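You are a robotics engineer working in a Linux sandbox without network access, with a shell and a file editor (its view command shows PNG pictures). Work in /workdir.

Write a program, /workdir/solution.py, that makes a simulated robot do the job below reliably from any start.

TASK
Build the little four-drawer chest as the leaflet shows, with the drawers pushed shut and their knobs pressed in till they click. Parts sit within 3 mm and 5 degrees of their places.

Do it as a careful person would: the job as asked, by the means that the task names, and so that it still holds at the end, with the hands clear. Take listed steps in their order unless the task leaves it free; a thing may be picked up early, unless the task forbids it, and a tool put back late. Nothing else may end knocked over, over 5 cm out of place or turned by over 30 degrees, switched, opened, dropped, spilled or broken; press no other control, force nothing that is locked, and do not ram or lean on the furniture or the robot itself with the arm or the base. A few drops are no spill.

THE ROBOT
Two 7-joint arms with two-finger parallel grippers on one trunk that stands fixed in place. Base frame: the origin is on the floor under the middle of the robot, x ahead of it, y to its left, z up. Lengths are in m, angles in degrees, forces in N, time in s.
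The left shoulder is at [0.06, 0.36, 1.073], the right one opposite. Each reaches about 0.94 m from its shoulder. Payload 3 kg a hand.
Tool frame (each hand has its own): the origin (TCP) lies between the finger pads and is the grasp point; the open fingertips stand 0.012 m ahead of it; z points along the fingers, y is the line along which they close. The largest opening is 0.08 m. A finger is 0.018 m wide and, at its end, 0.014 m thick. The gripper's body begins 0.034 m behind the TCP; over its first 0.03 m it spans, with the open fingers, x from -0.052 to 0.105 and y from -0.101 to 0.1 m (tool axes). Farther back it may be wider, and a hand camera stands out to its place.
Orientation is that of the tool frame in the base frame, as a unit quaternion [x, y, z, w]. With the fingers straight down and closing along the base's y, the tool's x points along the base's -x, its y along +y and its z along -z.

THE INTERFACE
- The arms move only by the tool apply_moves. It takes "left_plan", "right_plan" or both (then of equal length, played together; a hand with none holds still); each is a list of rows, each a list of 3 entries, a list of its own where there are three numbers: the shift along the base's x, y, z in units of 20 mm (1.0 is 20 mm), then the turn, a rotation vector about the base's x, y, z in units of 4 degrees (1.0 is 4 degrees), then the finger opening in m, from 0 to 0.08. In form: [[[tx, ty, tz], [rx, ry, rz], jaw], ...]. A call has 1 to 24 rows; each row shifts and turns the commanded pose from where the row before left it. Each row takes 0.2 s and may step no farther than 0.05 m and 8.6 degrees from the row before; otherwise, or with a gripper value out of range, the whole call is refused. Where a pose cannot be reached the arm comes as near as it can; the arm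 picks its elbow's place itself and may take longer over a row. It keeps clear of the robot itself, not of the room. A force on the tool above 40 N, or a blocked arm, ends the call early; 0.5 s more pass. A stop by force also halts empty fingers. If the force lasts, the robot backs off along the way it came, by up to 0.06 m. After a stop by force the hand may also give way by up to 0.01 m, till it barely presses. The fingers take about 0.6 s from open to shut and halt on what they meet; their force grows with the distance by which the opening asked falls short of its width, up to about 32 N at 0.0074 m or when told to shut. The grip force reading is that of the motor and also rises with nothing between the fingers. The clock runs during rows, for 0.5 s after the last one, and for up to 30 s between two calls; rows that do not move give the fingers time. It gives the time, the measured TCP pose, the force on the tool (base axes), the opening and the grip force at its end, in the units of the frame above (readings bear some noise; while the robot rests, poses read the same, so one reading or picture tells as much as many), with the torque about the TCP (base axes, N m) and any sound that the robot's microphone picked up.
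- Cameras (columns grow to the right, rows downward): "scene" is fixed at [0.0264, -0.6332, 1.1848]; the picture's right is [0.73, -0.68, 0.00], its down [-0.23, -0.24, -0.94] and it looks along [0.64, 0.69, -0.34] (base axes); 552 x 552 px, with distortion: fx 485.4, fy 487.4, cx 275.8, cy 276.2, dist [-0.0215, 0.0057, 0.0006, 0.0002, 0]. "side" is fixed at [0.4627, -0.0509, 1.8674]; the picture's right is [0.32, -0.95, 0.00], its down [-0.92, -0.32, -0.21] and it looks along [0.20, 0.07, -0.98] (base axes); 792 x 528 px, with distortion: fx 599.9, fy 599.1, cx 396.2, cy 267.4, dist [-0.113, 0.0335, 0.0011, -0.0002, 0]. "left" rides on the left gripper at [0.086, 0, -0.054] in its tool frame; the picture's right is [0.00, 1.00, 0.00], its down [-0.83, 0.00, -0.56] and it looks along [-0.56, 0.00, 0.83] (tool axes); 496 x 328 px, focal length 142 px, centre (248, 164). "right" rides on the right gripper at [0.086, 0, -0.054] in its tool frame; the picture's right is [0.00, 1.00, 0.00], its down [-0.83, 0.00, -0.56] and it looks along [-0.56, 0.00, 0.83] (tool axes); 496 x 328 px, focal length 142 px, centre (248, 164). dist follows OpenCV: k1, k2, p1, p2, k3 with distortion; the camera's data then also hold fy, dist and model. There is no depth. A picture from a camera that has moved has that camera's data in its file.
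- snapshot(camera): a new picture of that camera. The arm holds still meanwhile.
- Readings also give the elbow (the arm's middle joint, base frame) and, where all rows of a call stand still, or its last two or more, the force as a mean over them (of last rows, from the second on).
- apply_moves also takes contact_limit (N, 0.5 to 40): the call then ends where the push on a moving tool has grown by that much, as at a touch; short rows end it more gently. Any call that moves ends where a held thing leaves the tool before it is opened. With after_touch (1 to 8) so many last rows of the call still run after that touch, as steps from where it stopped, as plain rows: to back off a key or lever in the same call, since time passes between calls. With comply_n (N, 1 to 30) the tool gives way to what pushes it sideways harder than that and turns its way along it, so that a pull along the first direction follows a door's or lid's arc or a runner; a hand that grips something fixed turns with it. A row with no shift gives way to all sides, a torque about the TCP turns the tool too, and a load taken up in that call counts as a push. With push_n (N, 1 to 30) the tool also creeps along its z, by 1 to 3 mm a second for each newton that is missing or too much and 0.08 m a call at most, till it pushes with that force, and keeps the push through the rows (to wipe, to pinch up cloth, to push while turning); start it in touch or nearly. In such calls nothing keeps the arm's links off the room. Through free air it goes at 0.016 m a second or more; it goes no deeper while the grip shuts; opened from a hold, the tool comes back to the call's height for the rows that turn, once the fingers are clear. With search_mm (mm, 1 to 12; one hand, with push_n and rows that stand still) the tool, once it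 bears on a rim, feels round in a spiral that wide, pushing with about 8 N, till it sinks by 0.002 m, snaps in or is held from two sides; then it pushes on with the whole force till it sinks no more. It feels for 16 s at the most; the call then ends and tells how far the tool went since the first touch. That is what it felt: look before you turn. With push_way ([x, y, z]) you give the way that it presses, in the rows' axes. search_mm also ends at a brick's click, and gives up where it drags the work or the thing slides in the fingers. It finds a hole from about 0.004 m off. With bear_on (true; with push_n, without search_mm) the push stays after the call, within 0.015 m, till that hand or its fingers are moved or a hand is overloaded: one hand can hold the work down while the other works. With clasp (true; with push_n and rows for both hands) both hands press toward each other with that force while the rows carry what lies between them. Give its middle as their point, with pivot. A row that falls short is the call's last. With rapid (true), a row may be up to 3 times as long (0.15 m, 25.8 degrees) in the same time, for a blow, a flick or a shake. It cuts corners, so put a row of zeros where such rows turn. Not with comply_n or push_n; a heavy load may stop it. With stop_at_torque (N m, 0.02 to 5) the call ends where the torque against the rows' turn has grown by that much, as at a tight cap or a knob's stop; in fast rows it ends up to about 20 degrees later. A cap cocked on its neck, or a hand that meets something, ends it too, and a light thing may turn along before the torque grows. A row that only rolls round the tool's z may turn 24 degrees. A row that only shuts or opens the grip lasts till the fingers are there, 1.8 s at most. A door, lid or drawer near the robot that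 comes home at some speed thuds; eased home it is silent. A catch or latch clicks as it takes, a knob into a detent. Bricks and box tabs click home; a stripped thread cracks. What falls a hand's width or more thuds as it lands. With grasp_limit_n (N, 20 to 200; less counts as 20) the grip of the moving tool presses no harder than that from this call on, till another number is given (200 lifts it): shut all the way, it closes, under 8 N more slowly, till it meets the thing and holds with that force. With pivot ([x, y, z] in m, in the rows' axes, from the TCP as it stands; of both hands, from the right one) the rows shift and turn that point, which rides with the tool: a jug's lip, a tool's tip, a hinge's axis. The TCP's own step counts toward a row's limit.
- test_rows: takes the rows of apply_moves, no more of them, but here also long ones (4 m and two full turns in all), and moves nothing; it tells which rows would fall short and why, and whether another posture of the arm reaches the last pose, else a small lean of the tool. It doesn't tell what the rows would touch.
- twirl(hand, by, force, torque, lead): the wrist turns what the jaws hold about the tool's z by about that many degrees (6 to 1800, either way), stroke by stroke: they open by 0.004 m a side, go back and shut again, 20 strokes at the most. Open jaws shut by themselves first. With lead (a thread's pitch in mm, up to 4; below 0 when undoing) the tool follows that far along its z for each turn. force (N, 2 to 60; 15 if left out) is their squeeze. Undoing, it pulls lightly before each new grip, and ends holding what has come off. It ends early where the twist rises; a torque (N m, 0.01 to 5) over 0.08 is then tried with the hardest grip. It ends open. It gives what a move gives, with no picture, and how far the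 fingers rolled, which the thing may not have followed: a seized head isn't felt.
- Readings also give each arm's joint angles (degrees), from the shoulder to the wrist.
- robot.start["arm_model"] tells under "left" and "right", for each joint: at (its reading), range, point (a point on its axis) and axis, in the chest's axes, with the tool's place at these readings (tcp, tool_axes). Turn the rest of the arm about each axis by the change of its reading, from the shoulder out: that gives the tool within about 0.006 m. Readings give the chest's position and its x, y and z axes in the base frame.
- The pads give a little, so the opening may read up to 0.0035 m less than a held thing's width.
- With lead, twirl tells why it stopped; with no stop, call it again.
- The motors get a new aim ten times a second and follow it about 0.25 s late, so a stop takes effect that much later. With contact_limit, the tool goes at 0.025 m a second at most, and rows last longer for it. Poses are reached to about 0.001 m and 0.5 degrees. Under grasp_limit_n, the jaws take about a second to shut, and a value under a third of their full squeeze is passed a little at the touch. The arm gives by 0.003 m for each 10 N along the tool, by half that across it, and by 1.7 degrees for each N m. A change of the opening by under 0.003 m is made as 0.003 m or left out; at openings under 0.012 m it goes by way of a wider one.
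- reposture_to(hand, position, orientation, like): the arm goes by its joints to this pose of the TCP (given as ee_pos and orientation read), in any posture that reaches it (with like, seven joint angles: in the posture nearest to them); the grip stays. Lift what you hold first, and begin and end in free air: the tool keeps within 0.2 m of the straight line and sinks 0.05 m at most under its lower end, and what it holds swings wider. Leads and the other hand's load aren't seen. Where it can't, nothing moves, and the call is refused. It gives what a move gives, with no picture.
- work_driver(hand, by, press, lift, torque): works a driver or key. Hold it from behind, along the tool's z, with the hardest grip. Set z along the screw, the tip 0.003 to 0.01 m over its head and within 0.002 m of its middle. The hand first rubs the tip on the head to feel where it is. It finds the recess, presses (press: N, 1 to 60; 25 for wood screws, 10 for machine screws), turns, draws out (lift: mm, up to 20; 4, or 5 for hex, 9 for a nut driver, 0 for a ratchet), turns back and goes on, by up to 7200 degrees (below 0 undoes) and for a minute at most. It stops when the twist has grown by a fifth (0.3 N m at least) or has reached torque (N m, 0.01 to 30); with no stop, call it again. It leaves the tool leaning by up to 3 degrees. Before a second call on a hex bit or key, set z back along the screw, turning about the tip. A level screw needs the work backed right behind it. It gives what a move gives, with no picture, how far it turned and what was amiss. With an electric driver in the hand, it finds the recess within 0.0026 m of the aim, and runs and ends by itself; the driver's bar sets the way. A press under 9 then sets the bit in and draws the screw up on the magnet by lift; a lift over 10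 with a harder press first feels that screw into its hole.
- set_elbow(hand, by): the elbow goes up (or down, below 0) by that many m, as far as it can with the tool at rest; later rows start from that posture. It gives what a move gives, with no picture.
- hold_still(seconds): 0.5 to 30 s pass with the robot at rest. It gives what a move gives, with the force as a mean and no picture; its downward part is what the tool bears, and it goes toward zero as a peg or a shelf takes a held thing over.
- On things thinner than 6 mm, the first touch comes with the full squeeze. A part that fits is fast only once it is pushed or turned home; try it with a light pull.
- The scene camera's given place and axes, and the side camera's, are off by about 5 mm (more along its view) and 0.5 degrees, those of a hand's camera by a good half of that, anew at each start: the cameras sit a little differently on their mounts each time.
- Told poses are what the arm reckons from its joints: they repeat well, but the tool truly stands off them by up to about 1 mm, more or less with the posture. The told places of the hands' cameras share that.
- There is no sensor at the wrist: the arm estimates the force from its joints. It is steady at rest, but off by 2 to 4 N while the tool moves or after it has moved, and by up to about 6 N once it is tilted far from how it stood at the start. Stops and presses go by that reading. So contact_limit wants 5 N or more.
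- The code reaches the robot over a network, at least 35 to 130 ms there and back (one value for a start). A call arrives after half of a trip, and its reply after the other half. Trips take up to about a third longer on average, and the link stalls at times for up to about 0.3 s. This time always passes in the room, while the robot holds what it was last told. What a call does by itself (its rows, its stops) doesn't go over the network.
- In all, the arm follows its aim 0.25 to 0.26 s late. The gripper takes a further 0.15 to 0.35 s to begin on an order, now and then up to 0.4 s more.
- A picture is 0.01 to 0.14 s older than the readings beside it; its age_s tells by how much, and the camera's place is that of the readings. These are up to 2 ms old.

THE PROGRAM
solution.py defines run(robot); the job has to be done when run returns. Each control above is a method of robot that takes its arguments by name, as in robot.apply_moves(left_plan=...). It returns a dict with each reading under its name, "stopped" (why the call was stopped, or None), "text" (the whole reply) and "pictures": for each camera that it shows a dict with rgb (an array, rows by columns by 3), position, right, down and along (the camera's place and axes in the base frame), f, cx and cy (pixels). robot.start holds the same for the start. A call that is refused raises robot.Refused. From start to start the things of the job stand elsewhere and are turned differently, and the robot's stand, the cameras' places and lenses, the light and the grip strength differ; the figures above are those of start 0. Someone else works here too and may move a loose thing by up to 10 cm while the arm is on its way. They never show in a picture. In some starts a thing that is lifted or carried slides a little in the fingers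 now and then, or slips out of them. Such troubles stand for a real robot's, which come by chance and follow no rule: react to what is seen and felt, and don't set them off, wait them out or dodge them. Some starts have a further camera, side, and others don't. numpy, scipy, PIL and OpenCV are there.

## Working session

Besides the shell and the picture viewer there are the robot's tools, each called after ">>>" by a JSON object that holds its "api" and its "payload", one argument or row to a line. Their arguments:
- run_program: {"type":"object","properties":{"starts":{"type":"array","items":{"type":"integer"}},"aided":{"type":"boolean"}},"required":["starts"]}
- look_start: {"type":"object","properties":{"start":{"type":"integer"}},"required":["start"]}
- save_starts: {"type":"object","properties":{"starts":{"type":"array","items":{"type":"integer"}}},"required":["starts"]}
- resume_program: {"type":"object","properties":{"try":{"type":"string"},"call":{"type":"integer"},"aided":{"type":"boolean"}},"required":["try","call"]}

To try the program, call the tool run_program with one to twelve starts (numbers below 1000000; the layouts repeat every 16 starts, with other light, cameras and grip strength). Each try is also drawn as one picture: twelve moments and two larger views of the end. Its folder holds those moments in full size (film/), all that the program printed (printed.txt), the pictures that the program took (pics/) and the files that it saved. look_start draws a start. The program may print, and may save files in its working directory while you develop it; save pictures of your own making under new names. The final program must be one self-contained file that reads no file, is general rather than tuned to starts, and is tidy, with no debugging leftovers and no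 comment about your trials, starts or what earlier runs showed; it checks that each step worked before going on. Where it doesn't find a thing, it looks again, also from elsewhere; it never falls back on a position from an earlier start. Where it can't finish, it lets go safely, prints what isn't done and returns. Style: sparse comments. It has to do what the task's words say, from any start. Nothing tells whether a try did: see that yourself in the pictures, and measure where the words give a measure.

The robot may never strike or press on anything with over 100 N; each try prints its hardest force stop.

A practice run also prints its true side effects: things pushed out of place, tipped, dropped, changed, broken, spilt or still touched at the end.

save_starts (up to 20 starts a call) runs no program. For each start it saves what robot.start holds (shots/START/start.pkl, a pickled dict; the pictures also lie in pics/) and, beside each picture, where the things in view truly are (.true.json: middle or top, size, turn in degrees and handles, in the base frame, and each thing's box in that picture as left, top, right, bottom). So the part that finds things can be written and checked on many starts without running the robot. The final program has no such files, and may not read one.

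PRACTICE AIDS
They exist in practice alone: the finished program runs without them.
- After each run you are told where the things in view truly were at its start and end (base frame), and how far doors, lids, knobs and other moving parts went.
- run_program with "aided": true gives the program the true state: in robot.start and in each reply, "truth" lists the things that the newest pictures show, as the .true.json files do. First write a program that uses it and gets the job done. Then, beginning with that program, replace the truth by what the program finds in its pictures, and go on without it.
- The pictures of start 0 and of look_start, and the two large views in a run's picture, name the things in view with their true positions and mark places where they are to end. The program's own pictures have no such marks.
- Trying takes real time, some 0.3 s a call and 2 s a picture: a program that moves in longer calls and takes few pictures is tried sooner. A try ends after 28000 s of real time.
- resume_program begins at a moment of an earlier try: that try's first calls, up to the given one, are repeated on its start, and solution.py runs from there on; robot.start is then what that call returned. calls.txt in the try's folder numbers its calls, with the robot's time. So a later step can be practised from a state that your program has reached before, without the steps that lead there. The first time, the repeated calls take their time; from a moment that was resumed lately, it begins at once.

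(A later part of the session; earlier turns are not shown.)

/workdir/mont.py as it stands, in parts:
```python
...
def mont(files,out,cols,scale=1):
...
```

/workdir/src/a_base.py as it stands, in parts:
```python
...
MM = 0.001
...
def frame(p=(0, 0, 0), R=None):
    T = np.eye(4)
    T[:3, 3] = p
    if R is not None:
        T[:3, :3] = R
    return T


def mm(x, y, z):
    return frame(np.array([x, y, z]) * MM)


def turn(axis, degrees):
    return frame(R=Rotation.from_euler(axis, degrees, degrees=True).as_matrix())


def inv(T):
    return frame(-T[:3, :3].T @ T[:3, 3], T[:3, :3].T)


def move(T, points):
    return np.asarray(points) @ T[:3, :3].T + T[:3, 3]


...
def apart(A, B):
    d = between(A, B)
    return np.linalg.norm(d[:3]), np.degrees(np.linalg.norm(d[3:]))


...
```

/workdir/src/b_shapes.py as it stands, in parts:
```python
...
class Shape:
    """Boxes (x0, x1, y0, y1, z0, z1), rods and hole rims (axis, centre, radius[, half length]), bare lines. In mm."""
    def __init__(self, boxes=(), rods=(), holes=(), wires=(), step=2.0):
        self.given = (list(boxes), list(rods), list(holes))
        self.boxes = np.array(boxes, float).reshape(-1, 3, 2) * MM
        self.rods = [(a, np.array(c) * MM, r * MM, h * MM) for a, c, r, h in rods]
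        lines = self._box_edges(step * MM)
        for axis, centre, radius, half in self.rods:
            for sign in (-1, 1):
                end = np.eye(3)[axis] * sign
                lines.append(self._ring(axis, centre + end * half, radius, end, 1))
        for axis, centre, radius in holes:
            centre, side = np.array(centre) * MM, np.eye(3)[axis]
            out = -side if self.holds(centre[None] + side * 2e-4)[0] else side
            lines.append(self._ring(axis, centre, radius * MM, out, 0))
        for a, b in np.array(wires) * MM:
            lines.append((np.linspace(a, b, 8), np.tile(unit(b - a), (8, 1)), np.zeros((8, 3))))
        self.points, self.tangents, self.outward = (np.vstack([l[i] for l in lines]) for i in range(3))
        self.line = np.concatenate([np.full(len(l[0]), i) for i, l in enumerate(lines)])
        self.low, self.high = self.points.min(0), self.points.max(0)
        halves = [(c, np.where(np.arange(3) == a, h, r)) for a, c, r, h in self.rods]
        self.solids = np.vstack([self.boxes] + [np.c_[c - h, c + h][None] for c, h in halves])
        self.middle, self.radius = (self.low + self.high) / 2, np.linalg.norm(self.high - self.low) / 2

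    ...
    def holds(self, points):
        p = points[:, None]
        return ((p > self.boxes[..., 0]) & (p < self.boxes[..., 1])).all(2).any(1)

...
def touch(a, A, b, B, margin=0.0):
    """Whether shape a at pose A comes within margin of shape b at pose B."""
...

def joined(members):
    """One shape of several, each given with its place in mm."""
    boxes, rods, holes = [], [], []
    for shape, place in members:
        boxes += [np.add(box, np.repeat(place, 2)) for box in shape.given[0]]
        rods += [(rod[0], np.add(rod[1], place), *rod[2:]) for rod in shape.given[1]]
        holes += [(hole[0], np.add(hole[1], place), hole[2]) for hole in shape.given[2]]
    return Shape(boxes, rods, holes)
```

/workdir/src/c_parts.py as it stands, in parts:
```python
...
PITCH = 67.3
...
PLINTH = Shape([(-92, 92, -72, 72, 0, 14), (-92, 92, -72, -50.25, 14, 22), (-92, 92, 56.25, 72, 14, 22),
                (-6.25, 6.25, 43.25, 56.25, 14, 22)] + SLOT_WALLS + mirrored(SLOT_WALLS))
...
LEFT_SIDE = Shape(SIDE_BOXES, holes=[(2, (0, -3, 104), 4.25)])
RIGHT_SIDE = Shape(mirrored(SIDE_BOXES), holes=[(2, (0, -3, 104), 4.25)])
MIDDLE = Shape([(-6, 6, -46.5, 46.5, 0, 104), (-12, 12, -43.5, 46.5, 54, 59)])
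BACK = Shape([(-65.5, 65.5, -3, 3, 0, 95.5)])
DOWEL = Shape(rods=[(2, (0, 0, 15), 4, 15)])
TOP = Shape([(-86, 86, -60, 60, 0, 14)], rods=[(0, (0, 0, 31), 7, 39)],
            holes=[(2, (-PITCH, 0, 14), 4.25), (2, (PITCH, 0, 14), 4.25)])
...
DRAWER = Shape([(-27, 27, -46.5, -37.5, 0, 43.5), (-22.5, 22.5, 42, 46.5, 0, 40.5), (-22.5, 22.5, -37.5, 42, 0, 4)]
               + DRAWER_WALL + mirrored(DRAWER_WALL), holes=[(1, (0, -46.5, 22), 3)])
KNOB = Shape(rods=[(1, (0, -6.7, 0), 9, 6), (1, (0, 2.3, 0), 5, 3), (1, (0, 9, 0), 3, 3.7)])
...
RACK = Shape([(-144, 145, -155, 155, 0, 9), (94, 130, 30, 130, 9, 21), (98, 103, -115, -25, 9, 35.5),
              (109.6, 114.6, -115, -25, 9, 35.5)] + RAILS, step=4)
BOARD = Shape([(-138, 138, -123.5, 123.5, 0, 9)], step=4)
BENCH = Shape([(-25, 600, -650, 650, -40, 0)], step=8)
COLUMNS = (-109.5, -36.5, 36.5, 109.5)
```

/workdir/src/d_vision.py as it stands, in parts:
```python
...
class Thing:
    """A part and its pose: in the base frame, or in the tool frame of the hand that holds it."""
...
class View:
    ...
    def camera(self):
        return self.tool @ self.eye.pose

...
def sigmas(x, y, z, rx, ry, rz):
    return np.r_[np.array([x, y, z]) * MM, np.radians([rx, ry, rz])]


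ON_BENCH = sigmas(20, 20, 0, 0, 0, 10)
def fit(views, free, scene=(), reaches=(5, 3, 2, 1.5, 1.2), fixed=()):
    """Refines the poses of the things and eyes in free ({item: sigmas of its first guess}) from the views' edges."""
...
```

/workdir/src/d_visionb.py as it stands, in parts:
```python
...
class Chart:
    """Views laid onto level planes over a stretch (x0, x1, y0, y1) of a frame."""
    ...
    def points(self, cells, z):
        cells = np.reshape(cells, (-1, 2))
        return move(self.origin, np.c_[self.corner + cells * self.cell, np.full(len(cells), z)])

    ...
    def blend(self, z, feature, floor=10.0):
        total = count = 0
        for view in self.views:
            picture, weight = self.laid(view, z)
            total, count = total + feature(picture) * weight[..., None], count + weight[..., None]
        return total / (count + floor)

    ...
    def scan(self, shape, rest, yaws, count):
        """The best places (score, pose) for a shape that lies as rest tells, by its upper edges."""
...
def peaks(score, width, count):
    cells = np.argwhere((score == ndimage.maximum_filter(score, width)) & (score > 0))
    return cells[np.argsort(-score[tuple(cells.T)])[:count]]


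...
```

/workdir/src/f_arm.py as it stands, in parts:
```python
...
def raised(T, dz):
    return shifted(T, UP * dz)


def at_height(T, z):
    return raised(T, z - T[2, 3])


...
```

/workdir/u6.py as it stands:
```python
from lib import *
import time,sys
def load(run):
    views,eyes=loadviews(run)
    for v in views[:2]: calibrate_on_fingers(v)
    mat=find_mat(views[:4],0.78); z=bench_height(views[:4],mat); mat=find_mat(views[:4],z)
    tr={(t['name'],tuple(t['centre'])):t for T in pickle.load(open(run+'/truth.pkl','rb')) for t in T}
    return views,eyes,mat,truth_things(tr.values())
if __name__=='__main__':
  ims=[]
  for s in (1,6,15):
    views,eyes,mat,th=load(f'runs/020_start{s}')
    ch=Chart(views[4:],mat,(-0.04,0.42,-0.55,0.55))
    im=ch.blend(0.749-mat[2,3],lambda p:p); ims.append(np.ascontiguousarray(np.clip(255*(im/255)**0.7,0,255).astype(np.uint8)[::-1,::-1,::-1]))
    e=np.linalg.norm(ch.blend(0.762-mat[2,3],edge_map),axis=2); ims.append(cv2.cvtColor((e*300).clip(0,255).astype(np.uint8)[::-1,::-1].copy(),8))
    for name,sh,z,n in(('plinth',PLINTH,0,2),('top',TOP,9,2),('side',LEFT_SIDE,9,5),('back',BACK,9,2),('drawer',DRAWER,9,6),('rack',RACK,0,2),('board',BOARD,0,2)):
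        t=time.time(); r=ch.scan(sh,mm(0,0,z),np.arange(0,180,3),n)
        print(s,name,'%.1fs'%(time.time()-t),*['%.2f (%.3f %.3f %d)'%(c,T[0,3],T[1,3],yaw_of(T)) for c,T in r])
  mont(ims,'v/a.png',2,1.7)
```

View /workdir/v/a.png

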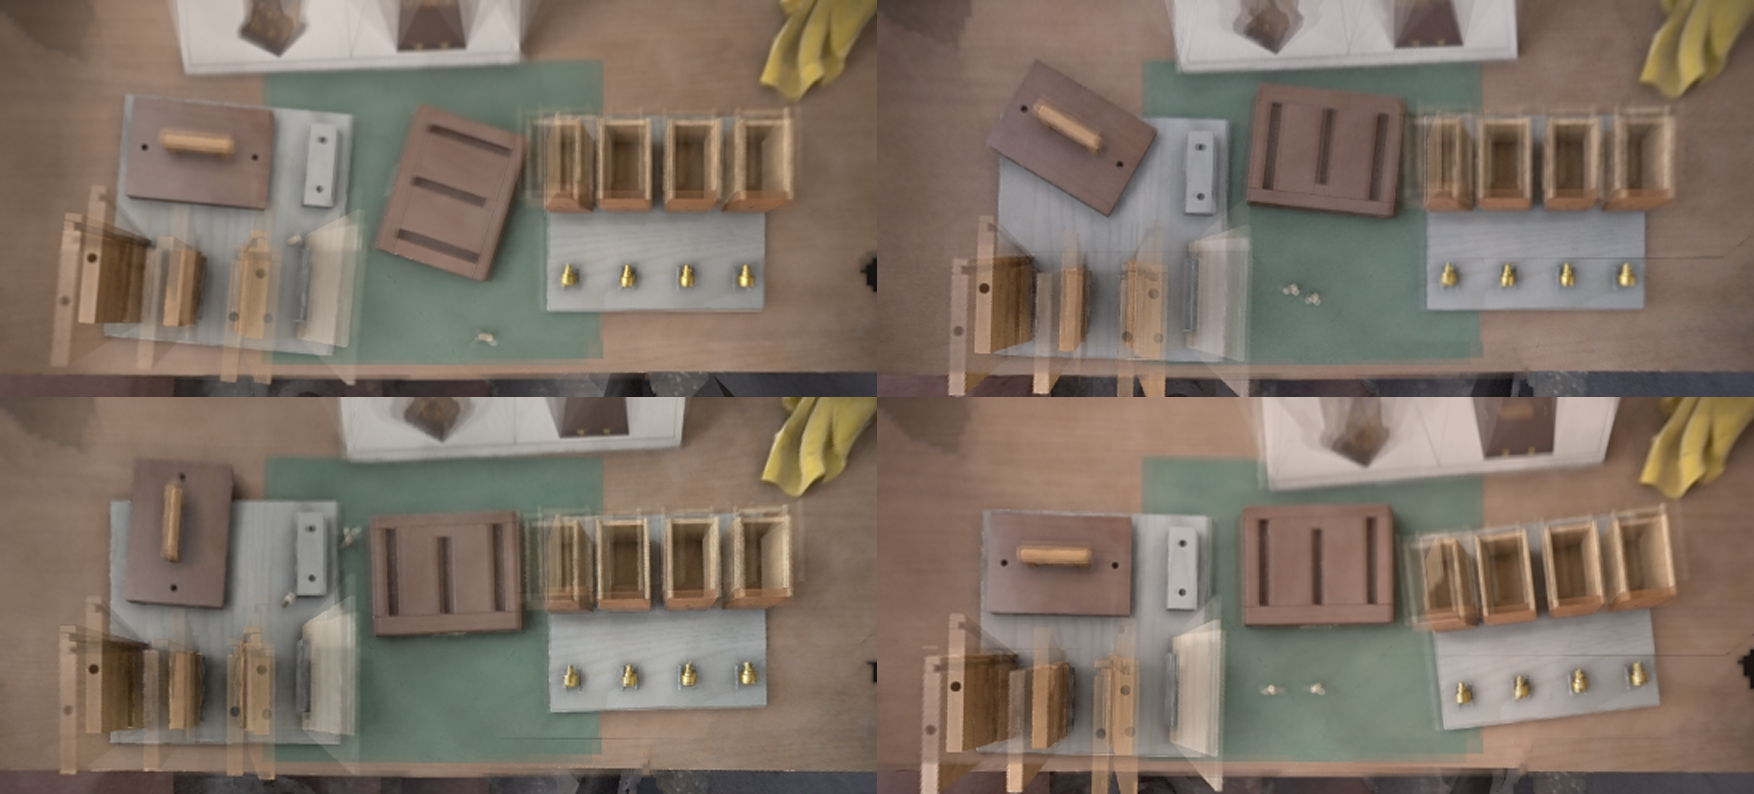

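```bash
cd /workdir && python3 - <<'EOF'
import re
s=open('src/b_shapes.py').read()
i=s.index('def joined')
s=s[:i]+'''def joined(members, step=2.0):
    """One shape of several, each given with a pose that is square to the axes."""
    boxes, rods, holes = [], [], []
    for shape, T in members:
        boxes += [np.sort(move(T, box.T), 0).T.ravel().round(6) / MM for box in shape.boxes]
        for kept, given in ((rods, shape.given_rods), (holes, shape.given_holes)):
            kept += [(np.abs(T[:3, axis]).argmax(), move(T, np.array(centre) * MM) / MM, *sizes)
                     for axis, centre, *sizes in given]
    return Shape(boxes, rods, holes, step=step)

'''
s=s.replace("self.given = (list(boxes), list(rods), list(holes))","self.given_rods, self.given_holes = rods, holes")
open('src/b_shapes.py','w').write(s)
EOF
cat > src/g_world.py <<'EOF'


# ---------------------------------------------------------------- the bench and what is on it

FACING = turn("z", -90)
GOOD = 0.5


class Part(Thing):
    """A part of the chest; seat is its pose on the plinth, home its pose on the rack or board that holds it."""

    def __init__(self, name, shape, seat=None, holder=None, home=None):
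        super().__init__(name, shape)
        self.seat, self.holder, self.home, self.fitted = seat, holder, home, False


class World:
    def __init__(self):
        self.bench, self.leaflet = Thing("bench", BENCH), Thing("leaflet", BENCH)
        self.rack, self.board = rack, board = Thing("rack", RACK), Thing("board", BOARD)
        self.chest = Part("plinth", PLINTH)
        self.panels = [Part("left side panel", LEFT_SIDE, mm(-PITCH, 3, 14), rack, mm(-99, -82, 9)),
                       Part("right side panel", RIGHT_SIDE, mm(PITCH, 3, 14), rack, mm(31, -82, 9)),
                       Part("middle panel", MIDDLE, mm(0, -3.5, 14), rack, mm(-34, -85, 9)),
                       Part("back panel", BACK, mm(0, 47.3, 22), rack, mm(106, -70, 9) @ turn("z", 90))]
        self.dowels = [Part("dowel", DOWEL) for _ in range(2)]
        self.top = Part("top", TOP, mm(0, 0, 118))
        self.drawers = [Part("drawer", DRAWER, None, board, mm(x, 47, 9)) for x in COLUMNS]
        self.knobs = [Part("knob", KNOB, None, board, mm(x - 0.6, -79, 18)) for x in COLUMNS]
        self.parts = [self.chest, *self.panels, *self.dowels, self.top, *self.drawers, *self.knobs]

    @property
    def level(self):
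        return self.bench.pose[2, 3]

    @property
    def scene(self):
        """Everything with a known pose that can hide something."""
        return [t for t in [self.rack, self.board] + self.parts if t.pose is not None]

    def obstacles(self, *but):
        return [t for t in self.scene + [self.bench, self.leaflet] if t.pose is not None and not t.hand and t not in but]

    def ground(self, point):
        """The height of the flat surface under a point."""
        for plate in (self.rack, self.board):
            p = move(inv(plate.pose), point)
            if (np.abs(p[:2]) < plate.shape.high[:2]).all():
                return plate.pose[2, 3] + 9 * MM
        return self.level

    def stood(self, pose, shape):
        """The pose raised or lowered till the shape rests on the surface under its middle."""
        return raised(pose, self.ground(move(pose, shape.middle)) - move(pose, shape.points)[:, 2].min())

    def vacant(self, part, pose, margin=-2.5 * MM):
        return not any(touch(part.shape, pose, t.shape, t.pose, margin) for t in self.obstacles(part, self.leaflet))

    def chart(self, views, scene=()):
        return Chart(views, self.bench.pose, (-0.04, 0.42, -0.56, 0.56), scene=scene)

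    def choose(self, views, thing, poses, spread=ON_BENCH, enough=GOOD):
        """Gives the thing the best matching of the poses, or none."""
        outcomes = [(0.0, None)]
        for pose in poses:
            thing.pose = pose
            nearest = sorted(views, key=lambda v: np.linalg.norm(v.camera[:3, 3] - pose[:3, 3]))[:4]
            fit(nearest, {thing: spread}, self.scene, (3, 2, 1.2))
            outcomes.append((thing.match * thing.count / (thing.count + 15), thing.pose))
        thing.match, thing.pose = max(outcomes, key=lambda o: o[0])
        if thing.match < enough:
            thing.pose = None
        return thing.pose is not None

    def find_fixtures(self, views):
        """Finds rack and board, each as one shape with the parts that it holds."""
        chart, found = self.chart(views), []
        for plate in (self.rack, self.board):
            stored = [(part.shape, part.home) for part in self.parts if part.holder is plate]
            loaded = Thing(plate.name, joined([(plate.shape, np.eye(4))] + stored, 3))
            poses = [T for _, T in chart.scan(loaded.shape, np.eye(4), np.arange(-115, -64, 1.5), 3)]
            self.choose(views, loaded, poses, sigmas(20, 20, 5, 0, 0, 10), 0.3)
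            found.append(loaded)
            print(round(loaded.match,2),end=' ')
        if all(loaded.pose is not None for loaded in found):
            self.rack.pose, self.board.pose = (loaded.pose for loaded in found)
            self.set_level((self.rack.pose[2, 3] + self.board.pose[2, 3]) / 2)
            return True

    def set_level(self, z):
        self.bench.pose = at_height(self.bench.pose, z)
        for thing in self.scene:
            thing.pose = self.stood(thing.pose, thing.shape) if thing in self.parts else at_height(thing.pose, z)

    def find_leaflet(self, views):
        """The leaflet as steps that lean back from its white foot."""
        chart = Chart(views, self.bench.pose, (0.28, 0.46, -0.56, 0.56), 4 * MM, self.scene)
        light = chart.blend(0, lambda picture: picture.min(2, keepdims=True), 0.1)[..., 0]
        white = ndimage.binary_opening(light > (np.median(light[:8]) + np.percentile(light, 97)) / 2, iterations=2)
        labels, count = ndimage.label(white)
        if count:
            cells = chart.corner + np.argwhere(labels == np.bincount(labels[white]).argmax()) * chart.cell
            front, (right, left) = np.percentile(cells[:, 0], 3), np.percentile(cells[:, 1], [1, 99])
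            boxes = [(front + 0.3 * z, 0.6, right, left, z, z + 0.03) for z in np.arange(0, 0.3, 0.03)]
            self.leaflet.shape, self.leaflet.pose = Shape(np.array(boxes) / MM, step=10), self.bench.pose

    def find_by_edges(self, views, part):
        chart, poses = self.chart(views), []
        for lift in (0, 9):
            for score, T in chart.scan(part.shape, mm(0, 0, lift), np.arange(0, 180, 3), 12):
                if abs(self.ground(T[:3, 3]) - T[2, 3]) < 2 * MM and self.vacant(part, T, -5 * MM):
                    poses.append((score, T))
        poses = [T @ turn("z", a) for _, T in sorted(poses, key=lambda p: -p[0])[:3] for a in (0, 180)]
        return self.choose(views, part, poses)

    def find_dowel(self, views, dowel):
        disc = cv2.getStructuringElement(cv2.MORPH_ELLIPSE, (9, 9))

        def streak(picture):
            warmth = np.log((picture[..., 0] + 15) / (picture[..., 2] + 15))
            return np.clip(cv2.morphologyEx(cv2.GaussianBlur(warmth, (0, 0), 1), cv2.MORPH_TOPHAT, disc), 0, 0.2)[..., None]

        chart = self.chart(views, [t for t in self.scene if t in self.parts])
        score = cv2.GaussianBlur(np.minimum(*(chart.blend(z, streak) for z in (0.016, 0.027))), (0, 0), 1)
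        self.dbg=score
        poses = [self.stood(frame(p), DOWEL) for p in chart.points(peaks(score, 7, 40), 0)]
        return self.choose(views, dowel, [T for T in poses if self.vacant(dowel, T, 0)][:6], sigmas(9, 9, 0, 0, 0, 0), 0.4)

    def take_stock(self, views, eyes):
        """Finds the parts, then refines them together with the cameras. Returns those not found."""
        stored = [part for part in self.parts if part.holder]
        for part in stored:
            part.pose = part.holder.pose @ part.home
        for part in (self.chest, self.top):
            self.find_by_edges(views, part)
        for lift in (2, 2, 0):
            free = {thing: sigmas(2, 2, lift, 0, 0, 1) for thing in self.scene}
            fit(views, free | {eye: sigmas(1, 1, 1, 0.3, 0.3, 0.3) for eye in eyes}, reaches=(2, 1.2))
            sunk = [p.pose[2, 3] - self.stood(p.pose, p.shape)[2, 3] for p in self.scene if p in self.parts]
            self.set_level((self.rack.pose[2, 3] + self.board.pose[2, 3]) / 2 + np.median(sunk))
        for dowel in self.dowels:
            self.find_dowel(views, dowel)
        self.find_leaflet(views)
        return [part for part in self.parts if part.pose is None]
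EOF
cat > u9.py <<'EOF'
from u6 import *
ims=[]
for run in sys.argv[1:]:
    views,eyes,mat,th=load(run); t0=time.time()
    W=World(); W.bench.pose=mat; V=views[4:15]
    print(run,W.find_fixtures(V),round(W.level,4),end=' ')
    miss=W.take_stock(V,eyes.values()); print('miss',[m.name for m in miss],'level %.4f'%W.level,'%.1fs'%(time.time()-t0))
    o=[]
    for p in W.parts:
        if p.pose is None: continue
        t=min([t for t in th if t.shape is p.shape],key=lambda t:apart(t.pose,p.pose)[0]); d,a=apart(t.pose,p.pose)
        o.append('%s %.2f %.1f/%.0f'%(p.name[:4],p.match,d*1000,a if p.shape is not DOWEL else 0))
    print('  ',' | '.join(o))
    print('   leaflet',W.leaflet.pose is not None and np.round(W.leaflet.shape.boxes[0,:2]*1000).astype(int).tolist())
    for d in W.dowels: d.pose=None
    W.find_dowel(V,W.dowels[0]); ims.append(cv2.cvtColor((W.dbg*2000).clip(0,255).astype(np.uint8)[::-1,::-1].copy(),8))
mont(ims,'v/a.png',2,1.5)
EOF
python3 u9.py runs/020_start*
```

```text
0.78 0.81 runs/020_start1 True 0.7392 miss ['dowel'] level 0.7389 6.3s
   plin 0.94 1.7/0 | left 0.89 1.3/0 | righ 0.87 1.3/0 | midd 0.86 2.0/0 | back 0.84 1.6/0 | dowe 0.74 1.6/0 | top 0.78 1.4/0 | draw 0.87 1.9/0 | draw 0.83 1.8/0 | draw 0.85 1.6/0 | draw 0.84 1.3/0 | knob 0.67 1.8/0 | knob 0.68 1.8/1 | knob 0.70 2.4/0 | knob 0.63 2.0/0
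   leaflet [[384, 600], [-100, 364]]
0.83 0.69 runs/020_start15 True 0.7394 miss [] level 0.7384 5.9s
   plin 0.95 1.8/0 | left 0.91 1.9/0 | righ 0.89 1.6/0 | midd 0.95 1.9/0 | back 0.91 1.8/0 | dowe 0.71 2.0/0 | dowe 0.71 1.9/0 | top 0.77 1.9/0 | draw 0.85 1.9/0 | draw 0.83 1.8/0 | draw 0.84 1.7/0 | draw 0.82 1.7/0 | knob 0.77 1.6/0 | knob 0.63 1.6/1 | knob 0.70 1.9/0 | knob 0.64 1.6/0
   leaflet [[328, 600], [-364, 348]]
0.57 0.71 runs/020_start5 True 0.7409 miss [] level 0.7395 6.1s
   plin 0.94 1.2/0 | left 0.93 0.7/0 | righ 0.94 0.6/0 | midd 0.91 0.7/0 | back 0.80 1.3/0 | dowe 0.72 1.0/0 | dowe 0.62 0.7/0 | top 0.88 1.1/180 | draw 0.82 0.8/0 | draw 0.75 0.6/0 | draw 0.70 0.6/0 | draw 0.74 0.6/0 | knob 0.70 0.7/1 | knob 0.68 0.7/0 | knob 0.67 1.3/0 | knob 0.62 2.0/0
   leaflet [[388, 600], [-248, 280]]
0.45 0.78 runs/020_start6 True 0.7422 miss [] level 0.7400 6.3s
   plin 0.96 1.4/0 | left 0.90 1.2/0 | righ 0.92 1.6/0 | midd 0.92 1.1/0 | back 0.63 2.2/0 | dowe 0.68 1.8/0 | dowe 0.51 289.7/0 | top 0.82 2.1/0 | draw 0.84 1.7/1 | draw 0.86 1.4/1 | draw 0.91 1.5/1 | draw 0.93 1.9/1 | knob 0.74 1.8/0 | knob 0.66 0.6/1 | knob 0.56 0.4/0 | knob 0.72 1.5/1
   leaflet [[396, 600], [-304, 136]]
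```

View /workdir/v/a.png

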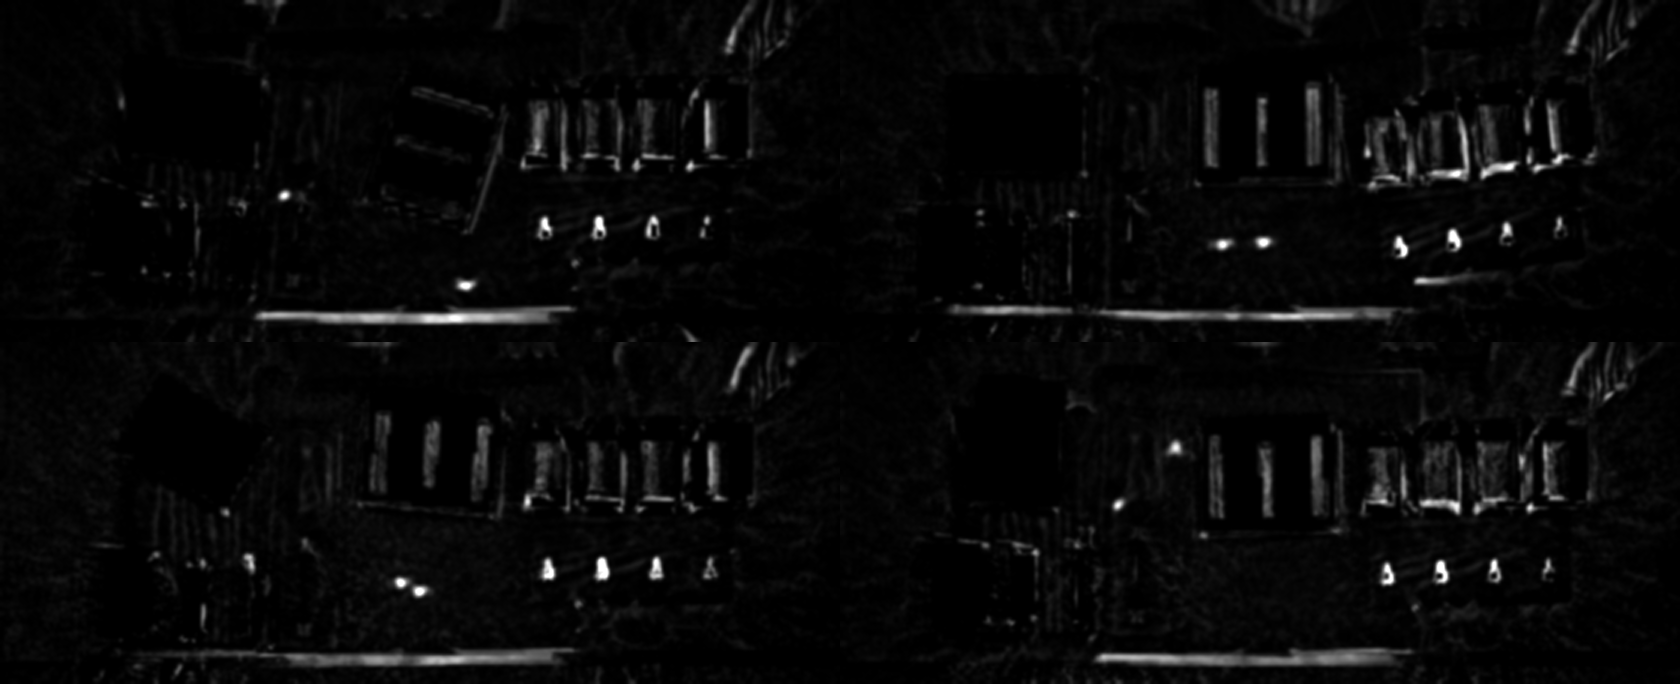

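```bash
cd /workdir && python3 - <<'EOF'
s=open('src/g_world.py').read()
s=s.replace("light > (np.median(light[:8]) + np.percentile(light, 97)) / 2","light > 0.75 * np.percentile(light, 96)")
s=s.replace("""        self.dbg=score
""","""        score -= np.maximum(*(cv2.morphologyEx(score, cv2.MORPH_OPEN, np.ones(n)) for n in ((1, 13), (13, 1))))
        self.dbg=score
""")
s=s.replace("""        poses = [self.stood(frame(p), DOWEL) for p in chart.points(peaks(score, 7, 40), 0)]
        return self.choose(views, dowel, [T for T in poses if self.vacant(dowel, T, 0)][:6], sigmas(9, 9, 0, 0, 0, 0), 0.4)""","""        poses = [self.stood(frame(p), DOWEL) for p in chart.points(peaks(score, 7, 80), 0)]
        poses = [T for T in poses if self.vacant(dowel, raised(T, 4 * MM), 3 * MM)]
        print([(np.round(T[:2,3],3).tolist(), round(float(score[tuple(((move(inv(chart.origin),T[:3,3])[:2]-chart.corner)/chart.cell).round().astype(int))]),3)) for T in poses[:4]])
        return self.choose(views, dowel, poses[:3], sigmas(9, 9, 0, 0, 0, 0), 0.4)""")
open('src/g_world.py','w').write(s)
EOF
python3 u9.py runs/020_start* | cut -c1-220
```

```text
0.78 0.81 runs/020_start1 True 0.7392 [([0.725, -0.261], 0.126), ([0.468, -0.347], 0.118), ([0.204, -0.51], 0.05), ([0.452, -0.833], 0.044)]
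[([0.468, -0.347], 0.118), ([0.204, -0.51], 0.05), ([0.452, -0.833], 0.044), ([0.445, -0.818], 0.038)]
miss [] level 0.7389 6.8s
   plin 0.94 1.7/0 | left 0.89 1.3/0 | righ 0.87 1.3/0 | midd 0.86 2.0/0 | back 0.84 1.6/0 | dowe 0.78 2.0/0 | dowe 0.63 1.4/0 | top 0.78 1.4/0 | draw 0.87 1.9/0 | draw 0.83 1.8/0 | draw 0.85 1.6/0 | draw 0.84 1.3/0 | kn
   leaflet [[384, 600], [-4, 320]]
[([0.725, -0.261], 0.126), ([0.468, -0.347], 0.118), ([0.204, -0.51], 0.05), ([0.452, -0.833], 0.044)]
0.83 0.69 runs/020_start15 True 0.7394 [([0.684, -0.006], 0.129), ([0.682, 0.048], 0.113), ([0.804, -0.442], 0.049), ([0.954, -0.417], 0.045)]
[([0.682, 0.048], 0.113), ([0.804, -0.442], 0.049), ([0.954, -0.417], 0.045), ([0.944, -0.413], 0.044)]
miss [] level 0.7384 6.2s
   plin 0.95 1.8/0 | left 0.91 1.9/0 | righ 0.89 1.6/0 | midd 0.95 1.9/0 | back 0.91 1.8/0 | dowe 0.73 1.8/0 | dowe 0.71 1.9/0 | top 0.77 1.9/0 | draw 0.85 1.9/0 | draw 0.83 1.8/0 | draw 0.84 1.7/0 | draw 0.82 1.7/0 | kn
   leaflet [[368, 600], [-204, 56]]
[([0.684, -0.006], 0.129), ([0.682, 0.048], 0.113), ([0.804, -0.442], 0.049), ([0.954, -0.417], 0.045)]
0.57 0.71 runs/020_start5 True 0.7409 [([0.639, 0.124], 0.145), ([0.627, 0.1], 0.145), ([0.945, -0.339], 0.059), ([0.905, -0.319], 0.05)]
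[([0.639, 0.124], 0.145), ([0.945, -0.339], 0.059), ([0.905, -0.319], 0.05), ([0.526, 0.421], 0.041)]
miss [] level 0.7395 6.1s
   plin 0.94 1.2/0 | left 0.93 0.7/0 | righ 0.94 0.6/0 | midd 0.91 0.7/0 | back 0.80 1.3/0 | dowe 0.72 1.0/0 | dowe 0.62 0.7/0 | top 0.88 1.1/180 | draw 0.82 0.8/0 | draw 0.75 0.6/0 | draw 0.70 0.6/0 | draw 0.74 0.6/0 | 
   leaflet [[388, 600], [-248, 164]]
[([0.639, 0.124], 0.145), ([0.627, 0.1], 0.145), ([0.945, -0.339], 0.059), ([0.905, -0.319], 0.05)]
0.45 0.78 runs/020_start6 True 0.7422 [([0.743, 0.233], 0.119), ([0.819, 0.157], 0.109), ([0.801, -0.305], 0.069), ([0.889, -0.421], 0.064)]
[([0.819, 0.157], 0.109), ([0.801, -0.305], 0.069), ([0.889, -0.421], 0.064), ([0.933, -0.383], 0.043)]
miss [] level 0.7400 6.6s
   plin 0.96 1.4/0 | left 0.90 1.2/0 | righ 0.92 1.6/0 | midd 0.92 1.1/0 | back 0.63 2.2/0 | dowe 0.68 1.4/0 | dowe 0.68 1.8/0 | top 0.82 2.1/0 | draw 0.84 1.7/1 | draw 0.86 1.4/1 | draw 0.91 1.5/1 | draw 0.93 1.9/1 | kn
   leaflet [[400, 600], [-167, 112]]
[([0.743, 0.233], 0.119), ([0.819, 0.157], 0.109), ([0.801, -0.305], 0.069), ([0.889, -0.421], 0.064)]
```

```bash
cd /workdir && cat e2.py; cut -c1-260 runs/008_start12/printed.txt | head -50; grep -h "left the tool" -B3 runs/0*/trace.txt runs/0*/printed.txt | cut -c1-260 | head -30
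```

```text
def run(robot):
    L,R=make_arms(robot)
    th=truth_things(robot.start['truth']); D={t.name:t for t in th}
    pl=D['chest plinth']
    def truth(*names):
        r=robot.snapshot(camera='side'); print('   truth',[(t['name'][:6],t['centre'],t['yaw'],t['tilt']) for t in r['truth'] if t['name'][:6] in names])
    A=L
    R.go(tool_at((0.5,-0.35,1.0),0))
    m=D['middle panel'].pose[:3,3]*[1,1,0]; views=[]
    for d,h,t in [((0,-0.03,0.92),0,20),((0,-0.05,0.91),60,0),((0.02,-0.05,0.91),0,-10),((0,-0.08,0.91),-70,0)]:
        A.go(tool_at(m+d,h,t)); A.rest(); views.append(A.look())
    fit(views,{A.eye:sigmas(3,3,3,.3,.3,.3)},fixed=th,reaches=(6,4,3))
    fr={t:sigmas(1,1,1,0,0,1) for t in th}; fr[A.eye]=sigmas(1,1,1,.3,.3,.3); fit(views,fr)
    print('eye',between(MOUNT,A.eye.pose)*1000)
    # drag plinth
    c=pl.pose[:3,3]; T=tool_at(move(pl.pose,[0,-0.06,0.04]),0,0)
    A.go(at_height(T,0.92),T,jaw=0.04); A.shift([0,0,-0.012],4,contact_limit=6); A.rest(2,push_n=10)
    A.shift([0.69-c[0],0,0],20,push_n=10); A.shift([0,0,0.05],3)
    pl.pose=[t for t in truth_things(robot.snapshot(camera='side')['truth']) if t.name=='chest plinth'][0].pose
    A.go(at_height(A.pose,0.92))
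    for name,x,y in (('right side panel',PITCH,3),('middle panel',0,-3.5),('left side panel',-PITCH,3)):
        p=D[name]; G=mm(0,0,104-14)@turn('z',90)@DOWN
        A.go(at_height(p.pose@G,0.92),raised(p.pose@G,0.04),jaw=0.035); A.rest()
        v=A.look(); fit([v],{p:sigmas(2,2,0.3,0,0,1)},th); print(name,show(p.pose),p.match)
        A.go(raised(p.pose@G,0.01),p.pose@G,pace=0.02); A.settle(p.pose@G)
        A.grip(0); A.rest(); say(A,'gripped')
        p.pose=inv(A.pose)@p.pose; p.hand=A.hand; print(' in hand',show(inv(G)),show(p.pose))
        A.shift([0,0,0.035],6); say(A,'lifted'); A.go(raised(A.pose,0.09)); A.rest()
        v=A.look(); sd=fit([v],{p:sigmas(2,.3,2,1,2,.5)},th); print(' seen',show(p.pose),p.match,p.count,sd*1000)
        goal=lambda up: pl.pose@mm(x,y,22+up)@inv(p.pose)
        A.go(at_height(goal(0),A.pose[2,3]),goal(6)); A.rest()
        for k in range(2):
            v=A.look(); sd=fit([v],{p:sigmas(1,.3,1,.5,1,.3),pl:sigmas(3,3,0.5,0,0,2)},th)
            print(' seen',show(p.pose),round(p.match,2),show(pl.pose),round(pl.match,2))
            A.settle(goal(2.5),0.3*MM,6)
        rel=lambda: show(inv(pl.pose@mm(x,y,22))@A.pose@p.pose)
        print(' rel',rel())
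        r=A.shift([0,0,-0.016],8,contact_limit=6); say(A,'down',r); print(' rel',rel())
        if (inv(pl.pose@mm(x,y,22))@A.pose@p.pose)[2,3]>-0.003:
            r=A.rest(2,push_n=10,search_mm=3); say(A,'search',r); print(' rel',rel())
        r=A.rest(4,push_n=20); say(A,'push',r); print(' rel',rel())
        v=A.look()
        A.grip(0.035); p.pose=A.pose@p.pose; p.hand=None
        A.shift([0,0,0.04],4); truth('chest ',name[:6]); A.go(at_height(A.pose,0.95))
    pickle.dump((th,L.eye.pose),open('state.pkl','wb'))
   plinth [([0.754, -0.084, 0.751], -177.0, 0)]
above [718.6 -85.3 780.2] r[-180.     0.1 -177.3] F [ 0.3 -1.8  0.5] M [0.13 0.17 0.14] w 0.075 
touch [718.6 -85.1 774.6] r[-180.     0.  -177.3] F [ 0.4 -0.4  0.2] M [0.02 0.21 0.18] w 0.075 stopped in row 4 (right hand): the force on the tool changed by as much as was asked; the commanded pose now lies on the row's line, as far along as the tool got
push [718.7 -85.  774.5] r[-180.     0.1 -177.3] F [-4.9 -2.9 11.5] M [0.04 0.31 0.14] w 0.075 
drag [702.4 -85.2 774.7] r[-180.     0.5 -177.3] F [3.8 0.2 8.2] M [0.   0.07 0.13] w 0.075 
   plinth [([0.738, -0.084, 0.751], -177.0, 0)]
twist [700.8 -84.4 774.7] r[-180.     0.2 -157.3] F [2.6 0.5 9.9] M [ 0.22  0.16 -0.05] w 0.075 
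   plinth [([0.737, -0.082, 0.751], -174.0, 0)]
twist [703.4 -83.3 774.7] r[-180.     0.7 -176.2] F [ 0.3  0.6 23.1] M [-0.11  0.2   0.49] w 0.0745 
   plinth [([0.737, -0.082, 0.751], -175.0, 0)]
   plinth [([0.736, -0.082, 0.751], -175.0, 0)]
above [734.9 -78.6 781. ] r[ 180.    29.9 -175.1] F [ 0.9  0.  -1.8] M [ 0.15 -0.03  0.04] w 0.055 
touch [734.6 -78.9 771.9] r[ 179.9   30.2 -175. ] F [-0.3 -0.8 -0.8] M [ 0.14 -0.11  0.25] w 0.055 stopped in row 5 (right hand): the force on the tool changed by as much as was asked; the commanded pose now lies on the row's line, as far along as the tool got
sunk 4.992304845413242
push [734.6 -79.  771.6] r[ 179.8   30.6 -175.1] F [-4.2 -3.3  8.4] M [ 0.32 -0.25  0.35] w 0.0548 
sunk 5.29230484541332
drag [716.9 -78.7 771.7] r[ 179.9   30.9 -175.1] F [ 4.2 -2.3 10.1] M [ 0.26 -0.13  0.31] w 0.055 
   plinth [([0.719, -0.082, 0.751], -175.0, 0)]
drag [714.9 -60.3 771.8] r[-179.9   30.5 -175. ] F [-0.8 -6.7  8. ] M [ 0.36 -0.16  0.35] w 0.055 
   plinth [([0.717, -0.064, 0.751], -175.0, 0)]
twist [715.4 -58.7 772. ] r[-179.6   30.5 -145.3] F [0.1 0.2 9.7] M [-0.04 -0.13 -0.07] w 0.055 
   plinth [([0.718, -0.061, 0.751], -146.0, 0)]
twist plain [715.  -57.  773.5] r[ 179.8   30.5 -174.2] F [ 0.   1.6 10.6] M [ 0.24 -0.11  0.45] w 0.055 
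   plinth [([0.716, -0.06, 0.751], -171.0, 0)]
   plinth [([0.715, -0.061, 0.751], -171.0, 0)]
460.6 r apply n1  [ 790.4 -267.2  786.4] r[179.9 -47.2   0.8] F[-0.1  0.3 -1.2] w0.0540 
461.6 r apply n2  [ 790.4 -267.2  786.4] r[179.9 -47.2   0.8] F[-0.1  0.3 -1.2] w0.0540 
462.9 r apply n4  [ 790.2 -268.   796.1] r[180.  -47.1   0.6] F[ 0.1  0.  -2.6] w0.0540 
464.5 r apply n5  [ 790.1 -267.3  849.2] r[-179.7  -46.7    0.5] F[ 0.7  0.4 -1.7] w0.0000 stopped in row 5 (right hand): the held thing left the tool; the commanded pose is now the measured one
```

```bash
cd /workdir; sed -n 1,40p e1.py | cut -c1-220; grep -n "print(\[\|self.dbg\|print(round" src/g_world.py
```

```text
def run(robot):
    L,R=make_arms(robot)
    pl=[t for t in truth_things(robot.start['truth']) if t.name=='chest plinth'][0]
    def where():
        r=robot.snapshot(camera='side'); print('   plinth',[(t['centre'],t['yaw'],t['tilt']) for t in r['truth'] if t['name']=='chest plinth'])
        return [t for t in truth_things(r['truth']) if t.name=='chest plinth'][0].pose
    c=pl.pose[:3,3]; A=R
    T=tool_at(c+[0,0,0.06],0,0)
    A.go(at_height(T,0.95),T); A.rest(8); P=where()
    T=tool_at(move(P,[0.035,0,0.04]),yaw_of(P)-180 if abs(yaw_of(P))>90 else yaw_of(P),0)
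    A.go(T,jaw=0.075); say(A,'above')
    r=A.shift([0,0,-0.012],4,contact_limit=6); say(A,'touch',r)
    r=A.rest(3,push_n=10); say(A,'push',r)
    r=A.shift([-0.02,0,0],10,push_n=10); say(A,'drag',r); where()
    r=A.play([np.r_[0,0,0,0,0,np.radians(2)]]*10,push_n=10); say(A,'twist',r); where()
    r=A.play([np.r_[0,0,0,0,0,np.radians(-2)]]*10,push_n=25); say(A,'twist',r); where()
    A.shift([0,0,0.03],2); P=where()
    h=yaw_of(P); h=h-180 if abs(h)>90 else h
    tilt=30
    # lowest edge of the fingertips over the middle slot
    T=tool_at(move(P,[0,-0.0035,0.022]),h,tilt)@mm(-9,0,-12)@mm(0,0,0)
    T=shifted(T,0.003*np.array([-np.cos(np.radians(h)),-np.sin(np.radians(h)),0]))
    A.go(raised(T,0.03),jaw=0.055); A.go(raised(T,0.004)); A.settle(raised(T,0.004)); say(A,'above'); A.look(); L.look()
    r=A.shift([0,0,-0.014],5,contact_limit=6); say(A,'touch',r); print('sunk',(T[2,3]-A.pose[2,3])*1000)
    r=A.rest(3,push_n=8,push_way=[0,0,-1]); say(A,'push',r); print('sunk',(T[2,3]-A.pose[2,3])*1000); A.look()
    r=A.shift([-0.02,0,0],10,push_n=8,push_way=[0,0,-1]); say(A,'drag',r); where()
    r=A.shift([0,0.02,0],10,push_n=8,push_way=[0,0,-1]); say(A,'drag',r); where()
    r=A.play([np.r_[0,0,0,0,0,np.radians(3)]]*10,push_n=8,push_way=[0,0,-1]); say(A,'twist',r); where()
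    r=A.play([np.r_[0,0,0,0,0,np.radians(-3)]]*10); say(A,'twist plain',r); where(); A.look()
    A.shift([0,0,0.03],2); P=where()
84:            print(round(loaded.match,2),end=' ')
126:        self.dbg=score
129:        print([(np.round(T[:2,3],3).tolist(), round(float(score[tuple(((move(inv(chart.origin),T[:3,3])[:2]-chart.corner)/chart.cell).round().astype(int))]),3)) for T in poses[:4]])
```

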